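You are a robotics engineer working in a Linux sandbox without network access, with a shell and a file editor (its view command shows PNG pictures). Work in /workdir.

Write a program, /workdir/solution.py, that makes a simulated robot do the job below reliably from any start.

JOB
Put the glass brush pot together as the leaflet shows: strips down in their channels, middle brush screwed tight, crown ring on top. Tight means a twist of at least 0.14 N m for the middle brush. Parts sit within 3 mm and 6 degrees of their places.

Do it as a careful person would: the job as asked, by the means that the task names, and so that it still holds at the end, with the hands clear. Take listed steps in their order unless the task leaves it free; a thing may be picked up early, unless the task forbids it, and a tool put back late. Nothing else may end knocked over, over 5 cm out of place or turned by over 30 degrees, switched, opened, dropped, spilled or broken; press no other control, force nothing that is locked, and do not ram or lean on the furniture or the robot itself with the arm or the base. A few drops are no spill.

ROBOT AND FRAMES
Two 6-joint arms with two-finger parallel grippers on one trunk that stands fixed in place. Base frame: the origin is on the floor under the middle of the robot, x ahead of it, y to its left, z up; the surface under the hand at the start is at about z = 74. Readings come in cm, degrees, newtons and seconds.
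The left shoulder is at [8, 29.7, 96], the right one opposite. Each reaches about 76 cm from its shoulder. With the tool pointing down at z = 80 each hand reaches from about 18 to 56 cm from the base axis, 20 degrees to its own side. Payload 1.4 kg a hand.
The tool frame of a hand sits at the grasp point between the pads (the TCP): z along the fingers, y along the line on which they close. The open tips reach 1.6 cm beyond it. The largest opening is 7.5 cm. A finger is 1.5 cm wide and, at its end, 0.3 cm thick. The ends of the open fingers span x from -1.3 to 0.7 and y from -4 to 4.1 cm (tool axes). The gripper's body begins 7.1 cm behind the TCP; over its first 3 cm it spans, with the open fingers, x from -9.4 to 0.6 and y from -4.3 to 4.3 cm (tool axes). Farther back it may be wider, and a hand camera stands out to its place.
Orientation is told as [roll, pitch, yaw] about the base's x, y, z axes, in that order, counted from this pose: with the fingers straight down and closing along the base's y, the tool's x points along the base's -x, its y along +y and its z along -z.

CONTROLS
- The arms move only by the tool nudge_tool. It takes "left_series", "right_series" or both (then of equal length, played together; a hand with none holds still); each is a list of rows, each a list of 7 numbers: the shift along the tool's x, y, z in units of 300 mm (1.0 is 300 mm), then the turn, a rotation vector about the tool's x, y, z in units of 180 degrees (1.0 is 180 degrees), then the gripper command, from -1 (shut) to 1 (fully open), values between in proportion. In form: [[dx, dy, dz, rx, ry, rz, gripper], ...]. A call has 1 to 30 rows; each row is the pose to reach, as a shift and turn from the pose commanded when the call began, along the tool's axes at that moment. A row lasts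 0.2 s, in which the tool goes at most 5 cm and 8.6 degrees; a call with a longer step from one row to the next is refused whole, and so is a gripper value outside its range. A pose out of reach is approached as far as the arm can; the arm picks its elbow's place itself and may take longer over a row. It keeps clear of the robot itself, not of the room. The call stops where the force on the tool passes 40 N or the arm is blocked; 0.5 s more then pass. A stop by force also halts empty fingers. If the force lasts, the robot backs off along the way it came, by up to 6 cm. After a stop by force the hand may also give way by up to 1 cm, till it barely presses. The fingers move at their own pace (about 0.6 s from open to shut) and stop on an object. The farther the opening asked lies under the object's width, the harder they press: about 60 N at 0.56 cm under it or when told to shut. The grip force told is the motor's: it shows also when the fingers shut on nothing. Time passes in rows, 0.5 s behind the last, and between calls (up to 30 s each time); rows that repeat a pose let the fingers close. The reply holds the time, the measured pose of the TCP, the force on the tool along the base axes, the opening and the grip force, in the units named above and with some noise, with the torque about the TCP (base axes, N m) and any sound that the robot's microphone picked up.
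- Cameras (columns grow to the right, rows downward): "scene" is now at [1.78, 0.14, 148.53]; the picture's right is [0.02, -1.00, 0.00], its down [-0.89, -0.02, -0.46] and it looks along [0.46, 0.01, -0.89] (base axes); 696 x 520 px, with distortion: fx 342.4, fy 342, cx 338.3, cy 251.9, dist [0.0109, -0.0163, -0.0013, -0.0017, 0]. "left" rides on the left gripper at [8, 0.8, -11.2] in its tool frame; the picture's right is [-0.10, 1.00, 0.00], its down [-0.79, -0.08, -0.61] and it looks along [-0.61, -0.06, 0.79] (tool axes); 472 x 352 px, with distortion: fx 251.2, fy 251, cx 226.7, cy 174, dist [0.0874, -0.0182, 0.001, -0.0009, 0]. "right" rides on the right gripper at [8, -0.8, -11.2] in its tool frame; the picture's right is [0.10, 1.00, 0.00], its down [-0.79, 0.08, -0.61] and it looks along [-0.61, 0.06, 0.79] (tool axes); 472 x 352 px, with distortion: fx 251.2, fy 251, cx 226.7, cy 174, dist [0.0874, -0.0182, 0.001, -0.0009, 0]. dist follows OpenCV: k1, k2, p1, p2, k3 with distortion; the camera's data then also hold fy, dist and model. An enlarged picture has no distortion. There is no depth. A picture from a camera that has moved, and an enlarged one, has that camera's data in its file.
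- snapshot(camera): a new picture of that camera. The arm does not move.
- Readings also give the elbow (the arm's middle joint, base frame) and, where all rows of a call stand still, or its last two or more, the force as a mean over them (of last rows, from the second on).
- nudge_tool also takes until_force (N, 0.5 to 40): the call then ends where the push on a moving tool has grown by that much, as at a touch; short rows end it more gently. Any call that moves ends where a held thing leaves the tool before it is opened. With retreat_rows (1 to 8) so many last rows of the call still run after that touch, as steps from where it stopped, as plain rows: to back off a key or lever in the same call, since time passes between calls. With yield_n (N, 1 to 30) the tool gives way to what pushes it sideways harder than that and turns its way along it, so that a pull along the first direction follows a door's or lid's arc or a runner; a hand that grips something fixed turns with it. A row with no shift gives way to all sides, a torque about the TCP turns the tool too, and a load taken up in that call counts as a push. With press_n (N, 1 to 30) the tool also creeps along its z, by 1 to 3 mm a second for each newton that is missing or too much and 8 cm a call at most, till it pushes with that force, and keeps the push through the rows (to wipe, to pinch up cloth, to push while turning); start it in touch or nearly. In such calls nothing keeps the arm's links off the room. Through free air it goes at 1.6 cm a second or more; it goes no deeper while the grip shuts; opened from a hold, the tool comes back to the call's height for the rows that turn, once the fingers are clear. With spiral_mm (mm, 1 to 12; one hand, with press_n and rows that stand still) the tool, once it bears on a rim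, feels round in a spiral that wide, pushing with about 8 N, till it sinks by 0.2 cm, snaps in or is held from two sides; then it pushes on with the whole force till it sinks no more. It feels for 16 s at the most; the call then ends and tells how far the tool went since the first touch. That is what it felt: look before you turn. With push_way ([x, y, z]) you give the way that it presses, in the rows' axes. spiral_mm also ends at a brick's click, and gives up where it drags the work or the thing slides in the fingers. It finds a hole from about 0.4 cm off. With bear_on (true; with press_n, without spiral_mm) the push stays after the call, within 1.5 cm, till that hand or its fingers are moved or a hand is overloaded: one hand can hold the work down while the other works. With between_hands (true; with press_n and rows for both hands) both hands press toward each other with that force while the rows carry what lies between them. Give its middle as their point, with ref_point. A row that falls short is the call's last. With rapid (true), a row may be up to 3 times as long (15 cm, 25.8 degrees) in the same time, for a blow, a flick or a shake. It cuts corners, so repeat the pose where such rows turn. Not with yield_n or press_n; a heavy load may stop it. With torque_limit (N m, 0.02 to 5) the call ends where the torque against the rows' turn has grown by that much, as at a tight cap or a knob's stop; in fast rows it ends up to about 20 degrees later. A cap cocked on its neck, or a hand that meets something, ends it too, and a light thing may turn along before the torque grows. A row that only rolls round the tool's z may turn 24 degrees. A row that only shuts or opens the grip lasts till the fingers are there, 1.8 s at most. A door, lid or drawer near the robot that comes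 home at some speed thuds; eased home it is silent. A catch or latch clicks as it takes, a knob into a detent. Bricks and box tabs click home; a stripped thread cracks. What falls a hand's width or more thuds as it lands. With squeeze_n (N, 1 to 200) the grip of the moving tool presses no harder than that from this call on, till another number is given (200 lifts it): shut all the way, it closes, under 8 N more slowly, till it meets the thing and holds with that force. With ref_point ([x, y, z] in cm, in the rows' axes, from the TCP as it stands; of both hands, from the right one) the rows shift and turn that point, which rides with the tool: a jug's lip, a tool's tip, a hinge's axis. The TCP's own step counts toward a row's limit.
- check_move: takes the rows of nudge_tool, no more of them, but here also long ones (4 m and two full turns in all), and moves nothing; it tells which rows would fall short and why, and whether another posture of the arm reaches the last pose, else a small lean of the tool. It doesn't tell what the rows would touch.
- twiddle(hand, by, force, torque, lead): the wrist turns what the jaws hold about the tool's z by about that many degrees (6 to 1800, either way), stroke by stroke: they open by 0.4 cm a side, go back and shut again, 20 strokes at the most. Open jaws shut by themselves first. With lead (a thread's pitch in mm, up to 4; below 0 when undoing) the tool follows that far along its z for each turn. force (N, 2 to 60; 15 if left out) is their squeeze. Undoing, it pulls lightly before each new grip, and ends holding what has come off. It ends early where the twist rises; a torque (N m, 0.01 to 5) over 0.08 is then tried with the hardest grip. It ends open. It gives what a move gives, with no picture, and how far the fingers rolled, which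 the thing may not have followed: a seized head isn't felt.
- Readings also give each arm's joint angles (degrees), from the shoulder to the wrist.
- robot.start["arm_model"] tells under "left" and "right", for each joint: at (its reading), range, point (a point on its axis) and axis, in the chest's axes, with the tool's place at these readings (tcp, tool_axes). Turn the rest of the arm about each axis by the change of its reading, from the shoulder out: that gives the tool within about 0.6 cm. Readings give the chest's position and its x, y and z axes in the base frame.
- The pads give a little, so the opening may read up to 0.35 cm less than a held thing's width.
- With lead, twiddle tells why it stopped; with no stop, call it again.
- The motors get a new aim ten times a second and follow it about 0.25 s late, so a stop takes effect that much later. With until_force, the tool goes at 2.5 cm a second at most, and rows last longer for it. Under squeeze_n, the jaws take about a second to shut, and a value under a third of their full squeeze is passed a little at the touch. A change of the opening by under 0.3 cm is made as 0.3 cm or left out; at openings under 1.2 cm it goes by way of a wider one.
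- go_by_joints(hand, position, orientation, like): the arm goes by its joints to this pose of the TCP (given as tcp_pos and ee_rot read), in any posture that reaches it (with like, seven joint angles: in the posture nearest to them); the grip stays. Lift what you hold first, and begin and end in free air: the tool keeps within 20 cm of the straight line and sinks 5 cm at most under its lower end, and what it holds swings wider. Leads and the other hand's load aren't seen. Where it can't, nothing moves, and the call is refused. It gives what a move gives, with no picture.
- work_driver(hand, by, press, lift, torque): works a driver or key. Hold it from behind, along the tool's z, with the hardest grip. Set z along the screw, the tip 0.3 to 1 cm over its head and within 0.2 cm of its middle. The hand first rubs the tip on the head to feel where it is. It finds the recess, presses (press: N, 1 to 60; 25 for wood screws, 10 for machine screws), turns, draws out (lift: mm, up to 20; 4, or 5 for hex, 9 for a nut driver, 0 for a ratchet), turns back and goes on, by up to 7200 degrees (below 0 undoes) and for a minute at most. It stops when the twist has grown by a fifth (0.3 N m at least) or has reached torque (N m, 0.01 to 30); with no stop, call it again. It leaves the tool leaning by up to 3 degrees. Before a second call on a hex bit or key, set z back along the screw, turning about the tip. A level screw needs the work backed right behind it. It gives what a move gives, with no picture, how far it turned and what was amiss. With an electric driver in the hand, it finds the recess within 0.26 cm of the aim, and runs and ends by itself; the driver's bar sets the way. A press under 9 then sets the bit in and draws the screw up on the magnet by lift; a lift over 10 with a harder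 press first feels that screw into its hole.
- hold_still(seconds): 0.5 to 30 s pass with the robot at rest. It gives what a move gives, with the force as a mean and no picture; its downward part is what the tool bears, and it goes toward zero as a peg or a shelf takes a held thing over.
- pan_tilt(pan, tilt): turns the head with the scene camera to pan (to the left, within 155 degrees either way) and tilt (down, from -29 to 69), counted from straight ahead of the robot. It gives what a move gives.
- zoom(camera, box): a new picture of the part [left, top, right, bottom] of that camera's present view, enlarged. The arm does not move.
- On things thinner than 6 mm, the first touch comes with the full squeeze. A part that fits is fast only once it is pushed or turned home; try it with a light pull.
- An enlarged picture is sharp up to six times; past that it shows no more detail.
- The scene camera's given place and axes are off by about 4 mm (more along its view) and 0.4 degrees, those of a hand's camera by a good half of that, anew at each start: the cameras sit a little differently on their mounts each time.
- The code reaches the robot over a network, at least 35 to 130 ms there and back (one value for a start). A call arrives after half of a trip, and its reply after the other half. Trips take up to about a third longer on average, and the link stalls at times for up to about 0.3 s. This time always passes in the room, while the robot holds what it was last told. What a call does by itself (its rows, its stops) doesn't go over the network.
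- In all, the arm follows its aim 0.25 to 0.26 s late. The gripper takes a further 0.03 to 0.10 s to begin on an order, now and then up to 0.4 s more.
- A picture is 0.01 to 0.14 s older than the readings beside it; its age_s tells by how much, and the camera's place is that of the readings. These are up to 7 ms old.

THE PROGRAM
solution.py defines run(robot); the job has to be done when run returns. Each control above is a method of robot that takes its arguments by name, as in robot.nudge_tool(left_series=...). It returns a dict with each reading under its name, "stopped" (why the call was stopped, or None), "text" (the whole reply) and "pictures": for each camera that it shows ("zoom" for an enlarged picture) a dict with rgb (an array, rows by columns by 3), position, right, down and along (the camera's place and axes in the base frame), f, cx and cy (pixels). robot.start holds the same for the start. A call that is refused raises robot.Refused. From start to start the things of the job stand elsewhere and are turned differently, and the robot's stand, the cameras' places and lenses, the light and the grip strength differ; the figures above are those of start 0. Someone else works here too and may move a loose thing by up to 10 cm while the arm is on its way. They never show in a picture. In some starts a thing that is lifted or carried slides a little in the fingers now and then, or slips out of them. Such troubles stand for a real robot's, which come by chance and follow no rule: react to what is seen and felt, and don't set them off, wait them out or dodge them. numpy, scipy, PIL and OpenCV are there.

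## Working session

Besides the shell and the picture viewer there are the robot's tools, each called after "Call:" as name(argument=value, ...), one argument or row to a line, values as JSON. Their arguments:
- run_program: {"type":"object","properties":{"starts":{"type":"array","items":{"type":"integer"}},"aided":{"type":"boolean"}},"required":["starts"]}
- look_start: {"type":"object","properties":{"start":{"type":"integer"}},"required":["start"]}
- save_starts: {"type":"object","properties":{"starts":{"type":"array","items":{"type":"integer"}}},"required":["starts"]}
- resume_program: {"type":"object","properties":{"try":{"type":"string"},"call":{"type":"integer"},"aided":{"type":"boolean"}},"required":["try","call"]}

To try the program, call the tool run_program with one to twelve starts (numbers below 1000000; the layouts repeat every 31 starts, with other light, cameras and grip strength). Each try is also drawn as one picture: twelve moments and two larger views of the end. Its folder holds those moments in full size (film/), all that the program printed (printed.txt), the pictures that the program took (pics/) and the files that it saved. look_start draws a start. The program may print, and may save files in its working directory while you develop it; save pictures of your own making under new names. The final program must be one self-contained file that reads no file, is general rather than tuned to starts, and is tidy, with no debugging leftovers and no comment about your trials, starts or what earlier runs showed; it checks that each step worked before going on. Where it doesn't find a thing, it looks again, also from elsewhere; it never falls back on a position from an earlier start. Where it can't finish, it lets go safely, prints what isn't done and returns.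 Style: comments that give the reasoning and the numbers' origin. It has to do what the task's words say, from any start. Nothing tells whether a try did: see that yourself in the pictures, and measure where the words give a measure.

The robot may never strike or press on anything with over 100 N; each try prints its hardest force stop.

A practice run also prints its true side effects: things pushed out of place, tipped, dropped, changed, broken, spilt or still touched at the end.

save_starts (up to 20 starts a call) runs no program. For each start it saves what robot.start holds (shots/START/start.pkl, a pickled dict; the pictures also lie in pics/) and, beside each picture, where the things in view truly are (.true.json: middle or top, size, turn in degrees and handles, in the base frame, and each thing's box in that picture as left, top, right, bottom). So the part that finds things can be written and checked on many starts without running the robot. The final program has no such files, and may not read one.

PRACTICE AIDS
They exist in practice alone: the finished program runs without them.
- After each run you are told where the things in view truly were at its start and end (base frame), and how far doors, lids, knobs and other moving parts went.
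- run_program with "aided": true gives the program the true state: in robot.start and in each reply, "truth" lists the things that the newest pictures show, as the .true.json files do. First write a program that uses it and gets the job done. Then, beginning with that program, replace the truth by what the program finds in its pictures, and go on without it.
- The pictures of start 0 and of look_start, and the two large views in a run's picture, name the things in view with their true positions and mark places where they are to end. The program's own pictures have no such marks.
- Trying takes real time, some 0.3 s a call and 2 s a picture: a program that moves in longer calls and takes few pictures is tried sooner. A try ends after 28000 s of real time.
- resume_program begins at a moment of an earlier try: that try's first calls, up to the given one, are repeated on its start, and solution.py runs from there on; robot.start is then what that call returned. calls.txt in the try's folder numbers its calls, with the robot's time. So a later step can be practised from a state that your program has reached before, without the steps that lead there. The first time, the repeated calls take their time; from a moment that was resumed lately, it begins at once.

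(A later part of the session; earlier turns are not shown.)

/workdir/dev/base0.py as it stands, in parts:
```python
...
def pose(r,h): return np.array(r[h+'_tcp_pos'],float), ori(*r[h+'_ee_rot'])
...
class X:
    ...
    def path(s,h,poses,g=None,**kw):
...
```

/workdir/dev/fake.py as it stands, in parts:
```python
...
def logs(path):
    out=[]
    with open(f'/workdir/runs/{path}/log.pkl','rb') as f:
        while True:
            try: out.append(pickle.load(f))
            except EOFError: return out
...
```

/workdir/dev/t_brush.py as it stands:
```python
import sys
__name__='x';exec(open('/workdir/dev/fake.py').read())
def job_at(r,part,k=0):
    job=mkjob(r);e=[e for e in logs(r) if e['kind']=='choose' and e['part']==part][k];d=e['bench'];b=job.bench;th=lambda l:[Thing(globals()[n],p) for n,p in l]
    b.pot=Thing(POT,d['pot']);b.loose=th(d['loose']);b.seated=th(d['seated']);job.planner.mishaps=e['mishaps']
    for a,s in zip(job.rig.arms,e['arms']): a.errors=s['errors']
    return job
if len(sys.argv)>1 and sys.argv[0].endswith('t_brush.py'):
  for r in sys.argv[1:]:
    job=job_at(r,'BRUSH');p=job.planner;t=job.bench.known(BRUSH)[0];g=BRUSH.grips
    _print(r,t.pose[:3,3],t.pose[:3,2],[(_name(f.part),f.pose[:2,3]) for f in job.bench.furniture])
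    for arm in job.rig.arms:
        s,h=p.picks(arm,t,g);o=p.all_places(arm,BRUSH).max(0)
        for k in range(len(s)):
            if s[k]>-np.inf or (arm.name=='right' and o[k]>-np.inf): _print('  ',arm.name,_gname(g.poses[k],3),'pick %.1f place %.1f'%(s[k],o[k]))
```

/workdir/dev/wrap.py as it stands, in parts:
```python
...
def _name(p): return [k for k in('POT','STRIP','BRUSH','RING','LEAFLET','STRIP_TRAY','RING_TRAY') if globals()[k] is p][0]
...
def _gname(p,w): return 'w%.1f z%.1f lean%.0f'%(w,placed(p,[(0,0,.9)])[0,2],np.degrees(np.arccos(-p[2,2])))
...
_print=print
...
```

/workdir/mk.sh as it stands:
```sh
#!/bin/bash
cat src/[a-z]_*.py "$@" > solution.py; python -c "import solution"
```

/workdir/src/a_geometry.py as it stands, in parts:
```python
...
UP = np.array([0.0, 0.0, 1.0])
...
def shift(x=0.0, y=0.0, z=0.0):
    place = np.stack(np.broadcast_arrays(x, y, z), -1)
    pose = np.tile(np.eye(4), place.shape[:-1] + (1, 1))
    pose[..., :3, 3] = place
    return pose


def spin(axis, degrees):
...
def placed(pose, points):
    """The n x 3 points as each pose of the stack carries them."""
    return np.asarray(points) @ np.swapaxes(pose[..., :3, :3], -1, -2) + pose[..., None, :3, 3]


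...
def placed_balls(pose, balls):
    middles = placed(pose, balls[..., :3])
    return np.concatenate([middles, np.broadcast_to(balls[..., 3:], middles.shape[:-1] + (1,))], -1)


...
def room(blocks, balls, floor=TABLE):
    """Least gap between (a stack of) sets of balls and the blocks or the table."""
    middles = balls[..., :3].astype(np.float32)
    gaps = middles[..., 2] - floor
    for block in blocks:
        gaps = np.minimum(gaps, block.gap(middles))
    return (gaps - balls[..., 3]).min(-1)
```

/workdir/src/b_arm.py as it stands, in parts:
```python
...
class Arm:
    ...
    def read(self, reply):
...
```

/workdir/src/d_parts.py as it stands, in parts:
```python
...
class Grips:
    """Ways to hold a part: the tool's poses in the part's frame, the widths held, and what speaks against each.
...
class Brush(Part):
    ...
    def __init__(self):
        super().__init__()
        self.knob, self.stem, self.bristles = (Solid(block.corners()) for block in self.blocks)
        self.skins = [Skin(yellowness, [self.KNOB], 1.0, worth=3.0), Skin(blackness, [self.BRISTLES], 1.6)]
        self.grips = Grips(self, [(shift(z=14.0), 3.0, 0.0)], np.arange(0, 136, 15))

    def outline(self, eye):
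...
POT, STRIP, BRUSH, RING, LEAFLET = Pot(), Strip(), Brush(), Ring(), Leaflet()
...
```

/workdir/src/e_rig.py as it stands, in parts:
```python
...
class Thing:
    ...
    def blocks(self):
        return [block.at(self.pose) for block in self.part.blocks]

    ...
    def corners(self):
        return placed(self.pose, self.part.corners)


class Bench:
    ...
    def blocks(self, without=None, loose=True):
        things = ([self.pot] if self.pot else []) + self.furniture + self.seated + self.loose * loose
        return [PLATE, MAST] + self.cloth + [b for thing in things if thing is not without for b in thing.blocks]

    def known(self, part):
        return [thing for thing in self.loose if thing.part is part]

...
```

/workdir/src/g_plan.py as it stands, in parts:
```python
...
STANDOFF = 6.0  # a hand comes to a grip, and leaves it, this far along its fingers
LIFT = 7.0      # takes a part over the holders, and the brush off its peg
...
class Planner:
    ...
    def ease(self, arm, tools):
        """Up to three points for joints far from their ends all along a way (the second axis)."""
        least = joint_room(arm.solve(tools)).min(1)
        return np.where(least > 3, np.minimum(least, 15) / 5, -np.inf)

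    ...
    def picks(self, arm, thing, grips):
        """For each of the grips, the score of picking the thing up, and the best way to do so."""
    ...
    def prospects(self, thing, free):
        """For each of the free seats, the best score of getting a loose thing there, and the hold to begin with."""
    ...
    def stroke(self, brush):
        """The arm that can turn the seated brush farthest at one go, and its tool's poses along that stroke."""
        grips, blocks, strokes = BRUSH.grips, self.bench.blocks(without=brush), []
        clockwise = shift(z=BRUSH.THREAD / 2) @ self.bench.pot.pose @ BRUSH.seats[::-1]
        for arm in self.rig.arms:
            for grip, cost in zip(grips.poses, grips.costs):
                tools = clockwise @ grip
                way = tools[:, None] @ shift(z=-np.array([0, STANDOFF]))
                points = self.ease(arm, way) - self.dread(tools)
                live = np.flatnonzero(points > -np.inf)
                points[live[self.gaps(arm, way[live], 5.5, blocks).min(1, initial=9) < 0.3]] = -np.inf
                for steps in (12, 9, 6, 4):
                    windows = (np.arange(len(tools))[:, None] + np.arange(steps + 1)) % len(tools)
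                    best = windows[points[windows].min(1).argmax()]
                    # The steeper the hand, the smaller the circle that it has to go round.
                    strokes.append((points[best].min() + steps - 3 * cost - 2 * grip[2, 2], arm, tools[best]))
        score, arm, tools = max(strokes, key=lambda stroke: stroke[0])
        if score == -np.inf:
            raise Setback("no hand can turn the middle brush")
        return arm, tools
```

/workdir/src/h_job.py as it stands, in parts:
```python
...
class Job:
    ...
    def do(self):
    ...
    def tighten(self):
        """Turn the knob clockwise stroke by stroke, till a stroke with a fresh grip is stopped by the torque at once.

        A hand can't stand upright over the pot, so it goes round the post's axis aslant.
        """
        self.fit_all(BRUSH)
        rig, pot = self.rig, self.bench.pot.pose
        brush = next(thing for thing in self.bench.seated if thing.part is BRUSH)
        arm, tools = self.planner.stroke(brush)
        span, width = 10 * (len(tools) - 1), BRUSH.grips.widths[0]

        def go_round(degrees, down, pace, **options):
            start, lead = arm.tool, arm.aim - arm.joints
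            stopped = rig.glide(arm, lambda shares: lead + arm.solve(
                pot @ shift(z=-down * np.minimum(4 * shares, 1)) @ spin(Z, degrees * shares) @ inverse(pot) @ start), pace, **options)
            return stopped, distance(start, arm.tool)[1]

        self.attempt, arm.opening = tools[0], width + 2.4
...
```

```bash
cd /workdir && cat > /tmp/e.py <<'E'
from dev.ed import *
sub('d',"""        self.grips = Grips(self, [(shift(z=14.0), 3.0, 0.0)], np.arange(0, 136, 15))
""","""        knob, leans = [(shift(z=14.0), 3.0, 0.0)], np.arange(0, 136, 15)
        self.knob_grips = Grips(self, knob, leans)
        # Where the knob is out of reach, its stiff bristles will do.
        self.grips = Grips(self, knob + [(shift(z=z), 5.0, 6.0) for z in (9.5, 6.0, 3.0)], leans)
""")
sub('g',"grips, blocks, strokes = BRUSH.grips,","grips, blocks, strokes = BRUSH.knob_grips,")
sub('h',"BRUSH.grips.widths[0]","BRUSH.knob_grips.widths[0]")
E
./py /tmp/e.py && ./py dev/t_brush.py 019_start19 && time ./py dev/fake.py 019_start19 -v | tail -30
```

```text
019_start19 [ 32.92 -17.54  76.52] [-0.9  -0.44  0.  ] [('LEAFLET', array([ 67.91, -12.48])), ('STRIP_TRAY', array([43.08, 28.89])), ('RING_TRAY', array([ 42.84, -34.4 ]))]
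   right w3.0 z14.1 lean30 pick -inf place 1.2
   right w3.0 z14.4 lean30 pick -inf place 1.1
   right w3.0 z14.0 lean30 pick -inf place 3.0
   right w3.0 z14.3 lean30 pick -inf place 3.0
   right w3.0 z14.1 lean45 pick -inf place 2.0
   right w3.0 z14.3 lean45 pick -inf place 1.8
   right w3.0 z13.9 lean45 pick -inf place 3.0
   right w3.0 z14.2 lean45 pick -inf place 3.0
   right w3.0 z14.1 lean60 pick -inf place 2.2
   right w3.0 z14.3 lean60 pick -inf place 2.2
   right w3.0 z13.9 lean60 pick -inf place 3.0
   right w3.0 z14.1 lean60 pick -inf place 3.0
   right w3.0 z13.9 lean75 pick -inf place 3.0
   right w3.0 z14.0 lean75 pick -inf place 3.0
   right w3.0 z13.9 lean90 pick -inf place 0.9
   right w3.0 z13.9 lean90 pick -inf place 1.0
   right w3.0 z9.5 lean15 pick -inf place -0.1
   right w3.0 z9.9 lean15 pick -inf place -0.0
   right w3.0 z9.6 lean30 pick -inf place 1.0
   right w3.0 z9.9 lean30 pick -inf place 0.8
   right w3.0 z9.5 lean30 pick -inf place 2.6
   right w3.0 z9.8 lean30 pick -inf place 2.6
   right w3.0 z9.6 lean45 pick -inf place 1.0
   right w3.0 z9.8 lean45 pick -inf place 1.0
   right w3.0 z9.4 lean45 pick -inf place 2.2
   right w3.0 z9.7 lean45 pick -inf place 2.2
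   right w3.0 z9.4 lean60 pick -inf place 1.7
   right w3.0 z9.6 lean60 pick -inf place 1.7
   right w3.0 z9.4 lean75 pick -inf place 1.0
   right w3.0 z9.5 lean75 pick -inf place 1.0
   right w3.0 z9.6 lean90 pick -1.3 place -inf
   right w3.0 z9.6 lean90 pick -0.6 place -inf
   right w3.0 z9.6 lean105 pick 1.9 place -inf
   right w3.0 z9.5 lean105 pick 0.9 place -inf
   right w3.0 z9.6 lean120 pick -1.5 place -inf
   right w3.0 z6.1 lean90 pick 1.9 place -inf
   right w3.0 z6.1 lean90 pick 0.9 place -inf
   right w3.0 z3.1 lean75 pick 0.6 place -inf
   right w3.0 z3.2 lean75 pick 0.9 place -inf
   right w3.0 z3.1 lean90 pick -0.6 place -inf
   right w3.0 z3.1 lean90 pick -1.6 place -inf
[254 t329 c58]   reach right 1 calls, off [ 0.05 -0.08 -0.  ] 0.1299365461397296 F [0 0 0] misses []
[256 t329 c58]   held off seat [ 0.01 -0.1   0.6 ] [-0.   0.  -0.1] vs truth 
[257 t330 c58]     step [ 0.   -0.03  0.32]
[258 t331 c58]     step [ 0.   -0.01  0.04]
[259 t332 c58]     step [ 0.   -0.   -0.24]
[260 t333 c58]     step [ 0.   -0.   -0.52]
[263 t334 c58]   held off seat [ 0.  -0.  -2.2] [-0.  0. -0.] vs truth 
[263 t334 c58]   ENTERED
[266 t340 c58]   released at 0.0
[270 t350 c59]   reach right 1 calls, off [ 0.05 -0.08 -0.  ] 0.1300072659064183 F [0 0 0] misses []
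[271 t351 c59]   reach right 1 calls, off [ 0.05 -0.08  0.  ] 0.13000726590081146 F [0 0 0] misses []
[276 t363 c59]   reach right 1 calls, off [-0.03  0.05 -0.  ] 0.08090599227807463 F [0 0 0] misses []
[281 t374 c59]   reach right 1 calls, off [-0.05  0.08 -0.  ] 0.12999281420509187 F [0 0 0] misses []
[283 t380 c59]    ! nudge_tool torque 
[286 t386 c60] TAKE  right RING [ 47.03 -35.66  76.2 ] w2.9 z-0.9 lean30 open 5.300000000000001 q [  0.  55. -18. -40. -30. -83.]
[289 t389 c60]   reach right 1 calls, off [ 0.01  0.11 -0.  ] 0.13001166163467182 F [0 0 0] misses []
[290 t391 c60]   reach right 1 calls, off [0.01 0.11 0.  ] 0.1300116616458851 F [0 0 0] misses []
[291 t392 c60]   gap 2.9
[292 t394 c60] LINE UP right [40.98 -5.75 89.25] q [ 29.  17.  10. -31.  30.  81.]
[299 t404 c65]   held off seat [-0.06 -0.08  2.  ] [ 0.   0.  -0.1] vs truth 
[300 t406 c65]   reach right 1 calls, off [ 0.05 -0.07 -0.  ] 0.12993429165581727 F [0 0 0] misses []
[302 t406 c65]   held off seat [-0.06 -0.08  0.6 ] [-0.   0.  -0.1] vs truth 
[303 t407 c65]     step [-0.02 -0.02  0.32]
[304 t408 c65]     step [-0.   -0.01  0.04]
[305 t408 c65]     step [-0.   -0.   -0.24]
[306 t409 c65]     step [ 0.   -0.   -0.52]
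[309 t411 c65]   held off seat [-0.  -0.  -2.2] [-0.  0. -0.] vs truth 
[309 t411 c65]   ENTERED
[312 t415 c65]   released at 0.0
[314 t420 c65] RESULT 019_start19 8
real	1m6.056s
user	0m48.449s
sys	0m18.893s
```

```bash
cd /workdir && cat src/a_geometry.py src/b_arm.py
```

```text
"""Put the glass brush pot together: six strips, the middle brush, the crown ring.

The arms are soft and their readings are off by degrees, while a strip has half a millimetre
of play in its channel. So everything rests on sight: models of the parts are fitted to the
edges in enlarged pictures, the pot serves as the target on which cameras and arms are
calibrated, and each part is lined up over its place with two cameras at once.

Lengths are in cm and angles in degrees, poses are 4 x 4 matrices in the base frame, and a
twist is a small change of a pose along its own axes: three shifts (cm), three turns (rad).
"""
from functools import cached_property

import cv2
import numpy as np
from scipy.linalg import block_diag
from scipy.optimize import least_squares, linear_sum_assignment
from scipy.sparse.csgraph import dijkstra
from scipy.spatial import ConvexHull
from scipy.spatial.transform import Rotation

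X, Y, Z = 0, 1, 2
UP = np.array([0.0, 0.0, 1.0])
TABLE = 74.0


class Setback(Exception):
    """A step went wrong in a way that a fresh look and another attempt may mend."""


class Impasse(Exception):
    """More attempts would be of no use."""


# ---------------------------------------------------------------- poses (all work on stacks)

def shift(x=0.0, y=0.0, z=0.0):
    place = np.stack(np.broadcast_arrays(x, y, z), -1)
    pose = np.tile(np.eye(4), place.shape[:-1] + (1, 1))
    pose[..., :3, 3] = place
    return pose


def spin(axis, degrees):
    angle = np.radians(degrees)
    pose = np.tile(np.eye(4), np.shape(angle) + (1, 1))
    i, j = (axis + 1) % 3, (axis + 2) % 3
    pose[..., i, i] = pose[..., j, j] = np.cos(angle)
    pose[..., j, i] = np.sin(angle)
    pose[..., i, j] = -np.sin(angle)
    return pose


def frame(axes, place):
    pose = shift(*np.moveaxis(np.asarray(place, float), -1, 0))
    pose[..., :3, :3] = axes
    return pose


def inverse(pose):
    axes = np.swapaxes(pose[..., :3, :3], -1, -2)
    return frame(axes, -(axes @ pose[..., :3, 3:])[..., 0])


def placed(pose, points):
    """The n x 3 points as each pose of the stack carries them."""
    return np.asarray(points) @ np.swapaxes(pose[..., :3, :3], -1, -2) + pose[..., None, :3, 3]


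def from_twist(twist):
    return frame(Rotation.from_rotvec(twist[..., 3:].reshape(-1, 3)).as_matrix().reshape(twist.shape[:-1] + (3, 3)),
                 twist[..., :3])


def to_twist(pose):
    return np.concatenate([pose[..., :3, 3], Rotation.from_matrix(pose[..., :3, :3]).as_rotvec()], -1)


def between(a, b, shares):
    """Poses on the straight way from a to b."""
    return a @ from_twist(np.multiply.outer(shares, to_twist(inverse(a) @ b)))


def distance(a, b):
    """How far two poses are apart, in cm and in degrees."""
    step = inverse(a) @ b
    cosine = (np.trace(step[..., :3, :3], axis1=-2, axis2=-1) - 1) / 2
    return length(step[..., :3, 3]), np.degrees(np.arccos(np.clip(cosine, -1, 1)))


def turn_onto(direction, target, point):
    """The least turn about a point that takes one direction onto another."""
    turn = Rotation.align_vectors([target], [direction])[0].as_matrix()
    return frame(turn, point - turn @ point)


def length(vectors):
    return np.linalg.norm(vectors, axis=-1)


def unit(vectors):
    return vectors / np.maximum(length(vectors), 1e-9)[..., None]


def spread(cm, degrees):
    """Covariance of a twist from its standard deviations (one number or one per axis each)."""
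    return np.diag(np.r_[np.broadcast_to(cm, 3), np.radians(np.broadcast_to(degrees, 3))] ** 2)


def carried(covariance, pose):
    """A twist's covariance, told along the axes of a frame in which its own frame has this pose."""
    adjoint = np.zeros((6, 6))
    adjoint[:3, :3] = adjoint[3:, 3:] = pose[:3, :3]
    adjoint[:3, 3:] = np.cross(pose[:3, 3], pose[:3, :3].T).T
    return adjoint @ covariance @ adjoint.T


def beads(start, end, radius, count):
    """A row of equal balls (x, y, z, radius): the stuff that moving bodies are modelled of."""
    return np.c_[np.linspace(start, end, count), np.full(count, radius)]


def placed_balls(pose, balls):
    middles = placed(pose, balls[..., :3])
    return np.concatenate([middles, np.broadcast_to(balls[..., 3:], middles.shape[:-1] + (1,))], -1)


def ball_gap(balls, others):
    """Least gap between two (stacks of) sets of balls."""
    a, b = balls[..., :3], others[..., :3]
    square = (a * a).sum(-1)[..., None] + (b * b).sum(-1)[..., None, :] - 2 * a @ np.swapaxes(b, -1, -2)
    return (np.sqrt(np.maximum(square, 0)) - balls[..., 3:] - others[..., None, :, 3]).min((-1, -2))


class Block:
    """A box between two corners; if turned, the tube that it sweeps about z, with x as the radius."""

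    def __init__(self, low, high, turned=False, pose=np.eye(4)):
        self.low, self.high, self.turned, self.pose = np.array(low, float), np.array(high, float), turned, pose

    def at(self, pose):
        return Block(self.low, self.high, self.turned, pose @ self.pose)

    def corners(self):
        if self.turned:
            own = placed(spin(Z, np.arange(0, 360, 15)), [(self.high[X], 0, z) for z in (self.low[Z], self.high[Z])])
        else:
            own = np.stack(np.meshgrid(*zip(self.low, self.high)), -1)
        return placed(self.pose, own.reshape(-1, 3))

    def gap(self, points):
        """Distance from the surface, below zero inside."""
        x, y, z = np.moveaxis((points - self.pose[:3, 3]) @ self.pose[:3, :3], -1, 0)
        axes = ((X, np.sqrt(x * x + y * y)), (Z, z)) if self.turned else ((X, x), (Y, y), (Z, z))
        beyond = [np.maximum(self.low[axis] - value, value - self.high[axis]) for axis, value in axes]
        return np.sqrt(sum(np.maximum(b, 0) ** 2 for b in beyond)) + np.minimum(np.maximum.reduce(beyond), 0)

    def hides(self, points, sights):
        """Does the box lie on the way from the points along their sight lines?"""
        sights = np.where(abs(sights) < 1e-6, 1e-6, sights)
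        near, far = (self.low - points) / sights, (self.high - points) / sights
        return np.maximum(np.minimum(near, far).max(-1), 0) < np.maximum(near, far).min(-1)

    def patches(self, spacing):
        """Bits of the surface: their middles, and their normals with the area as length."""
        size, found = self.high - self.low, []
        counts = np.maximum(np.round(size / spacing), 1).astype(int)
        ticks = [low + (np.arange(n) + 0.5) * span / n for low, span, n in zip(self.low, size, counts)]
        for axis in (X, Z) if self.turned else (X, Y, Z):
            for sign, level in ((-1, self.low[axis]), (1, self.high[axis])):
                grid = np.stack(np.meshgrid(*ticks[:axis], [level], *ticks[axis + 1:]), -1).reshape(-1, 3)
                for point in grid:
                    area = sign * np.eye(3)[axis] * np.prod(np.delete(size / counts, axis))
                    if not self.turned:
                        found.append((point, area))
                    elif point[X] > 0:
                        count = max(6, round(2 * np.pi * point[X] / spacing))
                        turns = spin(Z, np.arange(count) * 360 / count)[:, :3, :3]
                        found += zip(turns @ point, turns @ area * 2 * np.pi * point[X] / count)
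        points, areas = map(np.array, zip(*found))
        return placed(self.pose, points), areas @ self.pose[:3, :3].T


def tube(inner, outer, bottom, top):
    """A solid cylinder has inner = -outer."""
    return Block((inner, -0.5, bottom), (outer, 0.5, top), turned=True)


def room(blocks, balls, floor=TABLE):
    """Least gap between (a stack of) sets of balls and the blocks or the table."""
    middles = balls[..., :3].astype(np.float32)
    gaps = middles[..., 2] - floor
    for block in blocks:
        gaps = np.minimum(gaps, block.gap(middles))
    return (gaps - balls[..., 3]).min(-1)

# ---------------------------------------------------------------- the arms

# Link lengths and joint ranges are those of robot.start["arm_model"], with both arms' angles
# counted the same way round and zero where the upper arm stands upright and the tool points down.
UPPER_ARM, FOREARM, WRIST_DROP = 26.4, (24.5, 0.0, 6.0), 7.4
TOOL_DOWN = np.diag([-1.0, 1.0, -1.0, 1.0])
TCP_FROM_WRIST = np.array([4.4, 0.0, 16.63])
JOINT_LOW = np.array([-100.0, -88.0, -88.0, -178.0, -88.0, -118.0])
JOINT_HIGH = np.array([100.0, 118.0, 85.0, -2.0, 88.0, 118.0])
REACH_PER_DEGREE = np.array([1.0, 0.9, 0.7, 0.5, 0.45, 0.25])  # cm that each joint moves the hand at most
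OPEN = 7.5       # largest opening
PLAY = 0.13      # the first joint truly lags its reading by about this much, either way
FINGERTIP = 1.6  # how far the tips reach beyond the TCP

# The hand as balls, in tool axes, measured on side views of it. A finger is a triangular plate
# with its straight edge at x = 0.65, 0.3 thick at the tip and 2.4 at its root; y counts from its pad.
FINGER = np.vstack([
    beads((0.4, 0.2, 1.35), (-0.3, 0.2, 1.35), 0.25, 3),
    beads((0.4, 0.25, 0.85), (-0.8, 0.25, 0.85), 0.28, 4),
    beads((0.35, 0.3, 0.2), (-1.4, 0.3, 0.2), 0.33, 4),
    beads((0.3, 0.35, -0.55), (-2.1, 0.35, -0.55), 0.4, 4),
    beads((0.2, 0.45, -1.4), (-2.8, 0.45, -1.4), 0.5, 4),
    beads((0.0, 0.7, -2.6), (-3.7, 0.7, -2.6), 0.75, 4),
    beads((-0.3, 1.0, -4.1), (-5.2, 1.0, -4.1), 1.05, 4),
    beads((-0.5, 1.25, -6.3), (-8.5, 1.25, -6.3), 1.4, 5)])
PALM = np.vstack([beads((-0.7, y, -8.3), (-8.3, y, -8.3), 1.55, 4) for y in (-3.0, 0.0, 3.0)] + [
    beads((-4.4, 0, -12.0), (-4.4, 0, -16.0), 3.2, 2),
    beads((-0.5, 0, -12.2), (6.0, 0, -12.2), 1.0, 5),  # the camera's stalk
    [(8.5, 0, -12.2, 2.4), (-8.5, 0, -10.2, 1.8)]])
LINKS = (beads((0, 0, 5), (0, 0, UPPER_ARM), 4.8, 4),
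         beads((5, 0, 6), (22, 0, 6), 4.2, 4),
         np.array([(0, 0, 0, 4.6), (4.5, 0, -2.5, 4.0), (5.5, 0, -7.4, 4.4)]))


def hand_balls(opening):
    finger = FINGER + np.multiply.outer(opening, [[0, 0.5, 0, 0]])
    return np.concatenate([finger, finger * [1, -1, 1, 1], np.broadcast_to(PALM, np.shape(opening) + PALM.shape)], -2)


def own_gap(balls):
    """Gap between an arm's hand and its upper arm and elbow, whose balls are a centimetre too big there."""
    return ball_gap(balls[..., :6, :], balls[..., 11:, :]) + 1


def link_poses(joints):
    """Upper arm, forearm, wrist and tool in the frame of the arm's foot."""
    q = np.moveaxis(joints, -1, 0)
    upper = spin(Z, q[0]) @ shift(x=2.0) @ spin(Y, q[1])
    fore = upper @ shift(z=UPPER_ARM) @ spin(Y, q[2])
    wrist = fore @ shift(*FOREARM) @ spin(Y, q[3])
    tool = wrist @ shift(z=-WRIST_DROP) @ spin(X, q[4]) @ spin(Z, q[5]) @ TOOL_DOWN @ shift(*TCP_FROM_WRIST)
    return upper, fore, wrist, tool


def joints_for(tool):
    """Inverse of link_poses, elbow up (the only posture that the ranges allow); NaN out of reach."""
    x, y, z = np.moveaxis(tool[..., :3, 3] - tool[..., :3, :3] @ TCP_FROM_WRIST, -1, 0)
    swing = np.arctan2(y, x)
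    rest = spin(Z, -np.degrees(swing)) @ tool @ TOOL_DOWN
    pitch = (np.arctan2(rest[..., 0, 2], rest[..., 2, 2]) + 4.2) % (2 * np.pi) - 4.2
    lean = np.arcsin(np.clip(-rest[..., 1, 2], -1, 1))
    roll = np.arctan2(rest[..., 1, 0], rest[..., 1, 1])
    out = np.hypot(x, y) - 2.0 + WRIST_DROP * np.sin(pitch)
    up = z + WRIST_DROP * np.cos(pitch)
    forearm = length(FOREARM)
    cosine = (out ** 2 + up ** 2 - UPPER_ARM ** 2 - forearm ** 2) / (2 * UPPER_ARM * forearm)
    bend = np.arccos(np.where(abs(cosine) < 1, cosine, np.nan))
    shoulder = np.arctan2(out, up) - np.arctan2(forearm * np.sin(bend), UPPER_ARM + forearm * cosine)
    elbow = bend - np.arctan2(FOREARM[0], FOREARM[2])
    return np.degrees(np.stack([swing, shoulder, elbow, pitch - shoulder - elbow, lean, roll], -1))


def joint_room(joints):
    """Degrees left to the nearest end of a range; the stretched elbow (-76) counts as one."""
    room = np.minimum(joints - JOINT_LOW, JOINT_HIGH - joints).min(-1)
    return np.nan_to_num(np.minimum(room, (joints[..., 2] + 76) / 3), nan=-90.0)


class Arm:
    """One arm: what it reads, what it was told, and where it truly is."""

    # What calibration solves for, with the sizes that the robot's description lets one expect:
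    # joint zeros, the camera's mount, the arm's foot, sag of the three lifting joints per cm of
    # lever, and the play in the first joint (the only one that gravity doesn't hold to one side).
    ERRORS = np.r_[0.8, 0.8, 1.0, 3.0, 3.0, 3.5, [0.25] * 3, [0.005] * 3, [0.45] * 3, 0.014, 0.014, 0.006,
                   0.01, 0.01, 0.03, 0.08]

    def __init__(self, name, start):
        self.name = name
        self.side = 1 if name == "left" else -1
        self.foot = shift(6.0, 30.0 * self.side, 96.0)
        self.errors = np.zeros(len(self.ERRORS))
        self.sightings = []
        self.joints = None
        self.play = 0.0                 # -1 .. 1: the side of its play that the first joint lies on
        self.read(start)
        self.aim = self.joints.copy()   # the commanded joints; no reading tells them
        self.opening = OPEN             # commanded
        self.part = self.grasp = None   # the part held, and its pose in the tool's frame
        self.engaged = False            # the fingers are round something, or on their way to it
        self.mount = inverse(self.as_read(self.joints)) @ camera_pose(start["pictures"][name])

    @property
    def parked(self):
        """Swung outward and drawn in, the arm hides nothing of the table from the head.

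        With a part, which might slip, it stays well over the table and leaves only the pot in view.
        """
        swing, *rest = (6, 10, 5, -35, 0, 0) if self.part else (50, -15, 10, -20, 0, 0)
        return np.array([swing * self.side, *rest], float)

    def read(self, reply):
        turn = Rotation.from_euler("xyz", reply[self.name + "_ee_rot"], degrees=True).as_matrix()
        joints = joints_for(inverse(self.foot) @ frame(turn, reply[self.name + "_tcp_pos"]) @ TOOL_DOWN)
        if self.joints is not None:
            self.play = np.clip(self.play + (joints[0] - self.joints[0]) / PLAY, -1, 1)
        self.joints = joints
        self.force = np.array(reply[self.name + "_contact_force"])
        self.torque = np.array(reply[self.name + "_wrist_torque"])
        self.gap = reply[self.name + "_finger_gap"]

    def as_read(self, joints):
        return self.foot @ link_poses(joints)[3]

    def true_joints(self, joints, errors, play):
        true = joints + errors[:6]
        pitch = np.radians(np.cumsum(true[..., 1:4], -1))
        hand = -15 * np.sin(pitch[..., 2])
        fore = hand / 2 + FOREARM[0] * np.cos(pitch[..., 1])
        whole = fore + UPPER_ARM * np.sin(pitch[..., 0])
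        true[..., 1:4] += errors[18:21] * np.stack([whole, fore, hand], -1)
        true[..., 0] -= (PLAY + errors[21]) * play
        return true

    def links(self, joints, play=0.0, errors=None):
        errors = self.errors if errors is None else errors
        foot = self.foot @ from_twist(errors[12:18])
        return [foot @ link for link in link_poses(self.true_joints(joints, errors, play))]

    @property
    def tool(self):
        return self.links(self.joints, self.play)[3]

    def camera(self, joints, play=0.0, errors=None):
        errors = self.errors if errors is None else errors
        return self.links(joints, play, errors)[3] @ self.mount @ from_twist(errors[6:12])

    def solve(self, tool, play=0.0):
        """The joint readings at which the tool truly has this pose."""
        true = joints_for(inverse(self.foot @ from_twist(self.errors[12:18])) @ tool)
        guess = true - self.errors[:6]
        return guess + true - self.true_joints(guess, self.errors, play)

    def balls(self, joints, opening=None, load=None):
        """The arm as balls; load is more balls in the tool's frame."""
        hand = hand_balls(self.gap if opening is None else opening)
        bodies = LINKS + (hand if load is None else np.vstack([hand, load]),)
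        return np.concatenate([placed_balls(*pair) for pair in zip(self.links(joints), bodies)], -2)

    @property
    def load(self):
        return None if self.part is None else placed_balls(self.grasp, self.part.balls)

    def calibrate(self, picture, pot, seen, covariance):
        """Take in one more sighting of the pot by the hand's camera, and solve for the errors anew."""
        # The floor is what this model of the arm leaves unexplained.
        weight = np.linalg.cholesky(np.linalg.inv(covariance + spread(0.05, 0.1))).T
        self.sightings.append((picture.joints, picture.play, inverse(picture.pose) @ seen, weight, pot))
        joints, plays, views, weights, pots = map(np.array, zip(*self.sightings))

        def misfit(scaled):
            miss = to_twist(inverse(pots) @ self.camera(joints, plays, scaled * self.ERRORS) @ views)
            miss = (weights @ miss[..., None])[..., 0]
            # Softened beyond three deviations, so that one false fit can't bend the whole.
            return np.r_[(miss / (1 + (length(miss)[:, None] / 6) ** 2) ** 0.25).ravel(), scaled]

        answer = least_squares(misfit, self.errors / self.ERRORS)
        self.errors = answer.x * self.ERRORS
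```

```bash
cd /workdir && ./mk.sh dev/wrap.py && cat > dev/t_mc.py <<'E'
"""Monte Carlo: part moved by up to 10 cm; is there a pick?"""
import sys,glob,os
_argv=sys.argv;sys.argv=['x']
exec(open('/workdir/dev/t_brush.py').read())
pn=_argv[1];part=globals()[pn];rng=np.random.default_rng(1)
for r in _argv[2:]:
    try: job=job_at(r,pn)
    except Exception as e: _print(r,'skip',e);continue
    p=job.planner;t=job.bench.known(part)[0];p0=t.pose.copy();out=[]
    mid=placed(p0,[part.middle])[0]
    if pn=='BRUSH' and abs(p0[2,2])>0.5: _print(r,'upright');continue
    n=0
    while n<14:
        a=rng.uniform(0,2*np.pi);d=rng.uniform(4,10)
        t.pose=shift(d*np.cos(a),d*np.sin(a),0)@shift(*mid)@spin(Z,rng.uniform(-25,25))@shift(*-mid)@p0
        if room(job.bench.blocks(without=t),placed_balls(shift(z=.6)@t.pose,part.balls),0)<-0.1 or t.corners[:,0].min()<18: continue
        n+=1
        s,h=p.prospects(t,list(range(36)))
        m=placed(t.pose,[part.middle])[0]
        out.append('%.0f'%s.max() if s.max()>-50 else 'NONE(%.0f,%.0f)'%(m[0],m[1]))
    _print(r,mid.round(),*out,flush=True)
E
ls runs | grep -E '^01[789]' | tr '\n' ' '
```

```text
017_start0 017_start1 017_start12 017_start16 017_start18 017_start2 017_start5 017_start6 018_start1 018_start10 018_start11 018_start12 018_start13 018_start18 018_start2 018_start3 018_start4 018_start5 018_start8 018_start9 019_start15 019_start17 019_start18 019_start19 019_start20 019_start31 019_start33 019_start37 019_start38 019_start45 019_start47 019_start8 
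```

Call:
run_program(
  starts=[19,50],
  aided=true,
)

```text
start 19: the program ran to its end; ended at 758 s after 536 calls; force stops 0; side effects: none; picture: runs/020_start19/film.png
truly, at the start (base frame, cm): brush pot middle [41.6, -5.6, 82.1], turned -179.0 degrees; brush strip middle [41.6, 18.0, 75.8], turned -91.0 degrees; brush strip middle [45.4, 43.2, 75.8], turned -59.0 degrees; brush strip middle [53.3, 26.4, 76.1], turned -174.0 degrees; brush strip middle [42.5, 29.3, 75.5], turned 8.0 degrees; brush strip middle [34.5, 37.2, 76.1], turned 120.0 degrees; brush strip middle [26.2, 13.5, 75.1], turned 22.0 degrees; crown ring middle [47.5, -35.5, 75.9], turned -90.0 degrees; middle brush middle [26.8, -20.7, 76.5], turned -64.0 degrees; strip tray middle [43.5, 29.0, 76.2], turned -90.0 degrees; ring tray middle [43.5, -34.0, 76.7], turned -90.0 degrees
truly, at the end (base frame, cm): brush pot middle [41.6, -5.6, 82.1], turned -179.0 degrees; brush strip middle [36.9, -8.6, 82.3], turned 121.0 degrees; brush strip middle [41.7, -11.2, 82.3], turned -179.0 degrees; brush strip middle [46.5, -8.3, 82.3], turned -119.0 degrees; brush strip middle [46.4, -2.7, 82.3], turned -59.0 degrees; brush strip middle [36.7, -3.0, 82.3], turned 61.0 degrees; brush strip middle [41.5, 0.0, 82.3], turned 1.0 degrees; crown ring middle [41.6, -5.7, 87.7], turned -92.0 degrees; middle brush middle [41.6, -5.6, 83.5], turned 159.0 degrees; ring tray middle [43.5, -34.0, 76.7], turned -90.0 degrees; strip tray middle [43.5, 29.0, 76.2], turned -90.0 degrees
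The brush pot is put together.

start 50: the program ran to its end; ended at 818 s after 590 calls; force stops 0; side effects: none; picture: runs/020_start50/film.png
truly, at the start (base frame, cm): brush pot middle [41.6, -5.6, 82.1], turned -179.0 degrees; brush strip middle [41.6, 18.1, 75.8], turned -91.0 degrees; brush strip middle [45.4, 43.2, 75.8], turned -59.0 degrees; brush strip middle [53.3, 26.4, 76.1], turned -174.0 degrees; brush strip middle [42.4, 29.3, 75.5], turned 8.0 degrees; brush strip middle [34.5, 37.3, 76.1], turned 120.0 degrees; brush strip middle [26.2, 13.5, 75.1], turned 22.0 degrees; crown ring middle [47.5, -35.5, 75.9], turned -90.0 degrees; middle brush middle [26.8, -20.7, 76.5], turned -64.0 degrees; strip tray middle [43.5, 29.0, 76.2], turned -90.0 degrees; ring tray middle [43.5, -34.0, 76.7], turned -90.0 degrees
truly, at the end (base frame, cm): brush pot middle [41.6, -5.6, 82.1], turned -179.0 degrees; brush strip middle [36.8, -8.5, 82.3], turned 121.0 degrees; brush strip middle [46.6, -8.3, 82.3], turned -119.0 degrees; brush strip middle [41.8, -11.2, 82.3], turned -179.0 degrees; brush strip middle [46.4, -2.7, 82.3], turned -59.0 degrees; brush strip middle [36.7, -2.9, 82.3], turned 61.0 degrees; brush strip middle [41.5, 0.0, 82.3], turned 1.0 degrees; crown ring middle [41.6, -5.6, 87.7], turned 23.0 degrees; middle brush middle [41.6, -5.6, 83.5], turned -15.0 degrees; ring tray middle [43.5, -34.0, 76.7], turned -90.0 degrees; strip tray middle [43.5, 29.0, 76.2], turned -90.0 degrees
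The brush pot is put together.
```

```bash
cd /workdir && for s in 19 50; do grep -E "TAKE|PRINT|LAY|gap|MISSED|released|SWEEP|!" runs/020_start$s/trace.txt | cut -c1-170 | grep -A30 "TAKE.*BRUSH" | head -30; echo; done
```

```text
[367 t466 r1235 c97] TAKE  right BRUSH [ 26.01 -20.8   76.58] w5.0 z9.6 lean105 open 7.40 q [ 15.  34.  31. -44.  15.  17.]
[372 t477 r1250 c98]   gap 4.96
[373 t479 r1256 c98] LAY DOWN
[385 t504 r1325 c112] TAKE  right BRUSH [ 41.76 -18.25  77.03] w3.0 z13.9 lean60 open 3.80 q [  46.   27.   62. -120.  -27.  104.]
[393 t525 r1366 c119]   gap 3.12
[426 t568 r1508 c131]   released at 0.00
[492 t709 r1871 c132]    ! nudge_tool stopped in row 4 (right hand): the torque grew by the amount asked; the commanded pose is now the measured one 
[502 t718 r1894 c135] TAKE  right RING [ 46.92 -35.77  76.14] w2.9 z-0.9 lean30 open 5.30 q [  4.  32.  27. -89.  -8. -11.]
[509 t728 r1912 c135]   gap 2.76
[531 t751 r1992 c140]   released at 0.00
[536 t758 r2006 c140] PRINT The brush pot is put together.

[416 t525 r1425 c117] TAKE  right BRUSH [ 25.95 -21.08  76.55] w5.0 z9.6 lean105 open 7.40 q [ 15.  35.  30. -44.  16.  18.]
[422 t538 r1446 c117]   gap 4.97
[423 t540 r1451 c117] LAY DOWN
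[437 t573 r1544 c133] TAKE  left BRUSH [ 40.79 -19.58  76.55] w3.0 z13.9 lean75 open 5.40 q [ -65.   70.  -43.  -37.   11. -111.]
[448 t588 r1573 c134]   gap 3.08
[477 t624 r1690 c141]   released at 0.00
[544 t764 r2050 c142]    ! nudge_tool stopped in row 4 (right hand): the torque grew by the amount asked; the commanded pose is now the measured one 
[555 t774 r2079 c145] TAKE  right RING [ 46.78 -35.86  76.02] w2.9 z-0.9 lean30 open 5.30 q [  2.  54. -16. -43. -32. -81.]
[562 t785 r2097 c145]   gap 2.78
[585 t811 r2175 c150]   released at 0.00
[590 t818 r2187 c150] PRINT The brush pot is put together.
```

```bash
cd /workdir && R="018_start1 018_start10 018_start11 018_start12 018_start13 018_start3 018_start4 018_start5 018_start9 019_start15 019_start17 019_start18 019_start19 019_start20 019_start31 019_start37 019_start38 019_start8"; (timeout 550 ./py dev/t_mc.py BRUSH $R > /tmp/b.txt 2>&1 &) ; timeout 550 ./py dev/t_mc.py RING $R 018_start2 019_start45 019_start47 > /tmp/r.txt 2>&1; sleep 5; cat /tmp/b.txt /tmp/r.txt
```

```text
018_start1 [ 31. -37.  77.] 7 11 11 11 11 10 11 11 11 11 11 11 11 11
018_start10 [ 25. -33.  77.] 11 11 11 11 11 11 11 11 11 11 11 11 11 11
018_start11 [ 40. -24.  77.] 1 8 9 10 8 -9 9 9 10 8 10 -9 4 9
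018_start12 [ 37. -39.  77.] 11 11 11 11 11 11 11 11 11 11 11 11 11 11
018_start13 [ 39. -34.  77.] 9 8 9 -4 8 8 7 8 10 8 9 7 11 8
018_start3 [ 27. -26.  77.] 11 11 11 11 11 11 11 11 11 11 11 11 11 11
018_start4 [ 42. -15.  77.] 8 -4 -10 9 8 10 10 7 8 2 -4 7 7 8
018_start1 [ 53. -44.  76.] 11 10 10 11 11 10 11 10 10 11 11 11 10 10
018_start10 [ 46. -45.  76.] 11 10 11 11 11 10 10 10 10 11 11 11 11 10
018_start11 [ 42. -43.  76.] 11 11 11 11 11 11 11 11 10 11 11 11 11 11
018_start12 [ 58. -42.  76.] 10 10 10 10 10 10 10 10 10 9 10 10 10 10
018_start13 [ 43. -56.  76.] 10 11 10 11 11 11 11 11 10 10 10 10 10 11
018_start3 [ 51. -27.  76.] 10 11 11 11 11 10 11 10 10 11 11 11 10 10
018_start4 [ 39. -33.  76.] 11 11 11 11 11 11 11 11 11 11 11 11 11 11
018_start5 [ 51. -46.  76.] 11 10 10 11 10 10 10 10 10 10 10 11 10 11
018_start9 [ 59. -46.  76.] NONE(66,-51) 10 10 10 10 10 10 NONE(66,-52) 9 10 10 NONE(67,-50) 10 10
019_start15 [ 50. -42.  76.] 11 10 11 10 11 10 10 11 10 10 10 11 10 10
019_start17 [ 57. -48.  76.] 10 10 11 11 10 8 10 10 10 10 10 10 10 10
019_start18 [ 53. -52.  76.] 10 10 10 10 10 10 11 10 10 10 10 10 11 10
019_start19 skip list index out of range
019_start20 [ 60. -42.  76.] NONE(68,-45) 10 10 10 10 10 10 10 10 10 10 9 10 10
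019_start31 [ 50. -36.  76.] 11 10 11 11 10 10 10 10 10 10 11 11 11 11
019_start37 [ 53. -29.  76.] 10 10 10 10 10 10 11 10 10 10 10 10 10 10
019_start38 [ 51. -33.  76.] 10 10 10 10 10 10 10 10 10 10 10 10 10 10
019_start8 [ 47. -45.  76.] 10 10 10 10 11 11 11 10 10 10 11 11 11 11
018_start2 [ 50. -50.  76.] 10 11 11 10 10 11 10 11 10 11 11 11 11 10
019_start45 [ 54. -42.  76.] 10 10 11 10 10 11 11 11 11 10 10 11 11 10
019_start47 [ 55. -37.  76.] 11 10 11 10 10 10 10 11 11 10 10 10 10 10
```

```bash
cd /workdir && cat /tmp/b.txt; cat > dev/t_ring5.py <<'E'
import sys
_argv=sys.argv;sys.argv=['x']
exec(open('/workdir/dev/t_brush.py').read())
job=job_at('018_start9','RING');p=job.planner;t=job.bench.known(RING)[0]
_print([(_name(f.part),f.pose[:2,3],f.pose[:2,0]) for f in job.bench.furniture],[(c.low,c.high) for c in job.bench.cloth])
g=RING.grips
_print([ _gname(q,0) for q in g.poses])
arm=job.rig.right
for xy in [(62,-48),(64,-50),(66,-51),(68,-45),(68,-30),(72,-30)]:
    t.pose[:2,3]=xy
    tools=(t.pose@(RING.turns[:,None]@g.poses).reshape(-1,4,4))
    way=tools[:,None]@shift(z=-np.array([0,1.5,3.5,STANDOFF]))
    e=p.ease(arm,way);e2=p.ease(arm,np.concatenate([way,shift(z=LIFT)@tools[:,None]],1))
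    s,h=p.picks(arm,t,g)
    _print(xy,(e>-9).sum(),(e2>-9).sum(),s.max())
E
./py dev/t_ring5.py
```

```text
018_start1 [ 31. -37.  77.] 7 11 11 11 11 10 11 11 11 11 11 11 11 11
018_start10 [ 25. -33.  77.] 11 11 11 11 11 11 11 11 11 11 11 11 11 11
018_start11 [ 40. -24.  77.] 1 8 9 10 8 -9 9 9 10 8 10 -9 4 9
018_start12 [ 37. -39.  77.] 11 11 11 11 11 11 11 11 11 11 11 11 11 11
018_start13 [ 39. -34.  77.] 9 8 9 -4 8 8 7 8 10 8 9 7 11 8
018_start3 [ 27. -26.  77.] 11 11 11 11 11 11 11 11 11 11 11 11 11 11
018_start4 [ 42. -15.  77.] 8 -4 -10 9 8 10 10 7 8 2 -4 7 7 8
018_start5 [ 31. -29.  77.] 10 6 11 11 11 10 11 10 11 11 11 11 8 10
[('LEAFLET', array([ 76.18, -14.18]), array([-0.08, -1.  ])), ('STRIP_TRAY', array([54.91, 23.36]), array([-0.03, -1.  ])), ('RING_TRAY', array([ 54.78, -44.05]), array([0.11, 0.99]))] [(array([75.14, 15.76, 74.  ]), array([101.87,  38.79,  76.  ])), (array([77.14, 17.76, 74.  ]), array([99.87, 36.79, 79.  ])), (array([80.14, 20.76, 74.  ]), array([96.87, 33.79, 83.  ]))]
['w0.0 z-0.9 lean30', 'w0.0 z-0.6 lean30', 'w0.0 z-0.9 lean20', 'w0.0 z-0.6 lean20', 'w0.0 z-0.6 lean10', 'w0.0 z-0.6 lean10', 'w0.0 z-0.9 lean20', 'w0.0 z-0.6 lean20', 'w0.0 z-0.9 lean30', 'w0.0 z-0.6 lean30']
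(62, -48) 69 56 7.210736284445991
(64, -50) 28 24 6.191673645790559
(66, -51) 16 0 -inf
(68, -45) 12 0 -inf
(68, -30) 26 18 5.825929708503941
(72, -30) 0 0 -inf
```

```bash
cd /workdir && cat runs/01[6789]_start*/trace.txt runs/020_start*/trace.txt | grep PRINT | sed -E 's/^\[[^]]*\] //; s/[0-9]+\.[0-9]+/N/g' | cut -c1-110 | sort | uniq -c | sort -rn; cat > dev/t_slip.py <<'E'
import sys,glob,os
_argv=sys.argv;sys.argv=['x']
exec(open('/workdir/dev/t_brush.py').read())
for d in sorted(glob.glob('/workdir/runs/0[12][0-9]_start*')):
    r=os.path.basename(d)
    if r<'014' or not os.path.exists(d+'/log.pkl'): continue
    if 'slipped' not in open(d+'/trace.txt').read(): continue
    t0={};pot=None
    for e in logs(r):
        if e['kind']=='take': pot=e['bench']['pot']
        if e['kind']=='send':
            pass
    L=open(d+'/trace.txt').read().split('\n')
    for i,l in enumerate(L):
        if 'slipped' in l and 'PRINT' in l:
            k=i
            while 'TAKE' not in L[k]: k-=1
            _print(r,L[k][:75],'|',[x[:28] for x in L[k:i] if ' gap ' in x or 'LINE UP' in x or 'ENTERED' in x or 'LAY' in x],l[:20])
E
./py dev/t_slip.py
```

```text
    175 PRINT Setback: no strip is within reach.
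     26 PRINT The brush pot is put together.
     15 PRINT Setback: the pot isn't to be seen.
     10 PRINT Setback: the strip isn't where it was.
     10 PRINT Not done: strips down in their channels; middle brush on its post; middle brush tight; crown ring on top
      9 PRINT Setback: the strip missed its place.
      7 PRINT Setback: the right arm is held back.
      7 PRINT Setback: the crown ring isn't where the hand should hold it.
      4 PRINT Setback: the strip slipped out of the left hand.
      4 PRINT Setback: the left camera doesn't make out the pot.
      4 PRINT Setback: the fingers closed to N cm on something N cm wide.
      3 PRINT Setback: the strip isn't where the hand should hold it.
      3 PRINT Setback: the pot has been moved.
      3 PRINT Setback: the middle brush slipped out of the right hand.
      2 PRINT Setback: the right camera finds no place to look from.
      2 PRINT Setback: the left camera finds no place to look from.
      2 PRINT Setback: no free way for the left arm.
      2 PRINT Setback: no crown ring is within reach.
      2 PRINT Not done: middle brush on its post; middle brush tight; crown ring on top.
      2 PRINT Not done: crown ring on top.
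      2 PRINT No middle brush is to be found within reach.
      1 PRINT Setback: the way is out of reach.
      1 PRINT Setback: the strip slipped out of the right hand.
      1 PRINT Setback: the middle brush slipped out of the left hand.
      1 PRINT Setback: the left arm is held back.
      1 PRINT Setback: the crown ring slipped out of the right hand.
      1 PRINT Setback: the crown ring isn't where it was.
016_start0 [219 t312 r737 c78] TAKE right STRIP [24.86 14.27 75.8 ] w2.4 z2.9 lean90 o | ['[229 t327 r759 c79]   gap 2.'] [230 t328 r763 c79] 
018_start1 [363 t524 r1236 c138] TAKE ROUGH roll 142 left STRIP [58.36 -1.49 75.88] w2 | ['[369 t538 r1250 c138]   gap '] [371 t541 r1254 c138
018_start3 [451 t722 r1599 c151] TAKE  right RING [ 51.18 -26.75  76.06] w2.9 z-0.9 le | ['[456 t732 r1612 c151]   gap '] [457 t735 r1616 c151
018_start9 [376 t598 r1370 c154] TAKE  left BRUSH [ 39.   -24.96  76.53] w3.0 z13.9 le | ['[384 t611 r1388 c156]   gap ', '[385 t613 r1392 c156] LINE U'] [386 t616 r1399 c157
019_start15 [415 t540 r1413 c123] TAKE  right BRUSH [ 26.44 -26.19  76.64] w3.0 z14.1 l | ['[420 t548 r1429 c124]   gap '] [421 t551 r1434 c124
019_start15 [430 t560 r1468 c127] TAKE  right BRUSH [ 29.68 -27.44  76.73] w3.0 z13.9 l | ['[436 t571 r1486 c127]   gap '] [437 t572 r1491 c127
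019_start15 [446 t582 r1521 c130] TAKE  right BRUSH [ 30.38 -26.51  76.51] w3.0 z13.9 l | ['[452 t590 r1539 c130]   gap '] [453 t592 r1545 c130
019_start19 [80 t99 r286 c45] TAKE  left STRIP [42.1  29.09 75.36] w1.3 z12.2 lean75 op | ['[87 t113 r306 c46]   gap 1.2', '[88 t114 r310 c46] LINE UP l'] [89 t118 r321 c47] P
019_start20 [127 t173 r457 c63] TAKE  left STRIP [40.21 13.62 75.74] w2.4 z12.2 lean60  | ['[134 t183 r471 c64]   gap 2.'] [135 t185 r474 c64] 
019_start45 [336 t448 r1104 c117] TAKE  left STRIP [47.88 20.56 75.34] w3.1 z3.1 lean90 | ['[341 t457 r1123 c117]   gap '] [343 t461 r1141 c118
```

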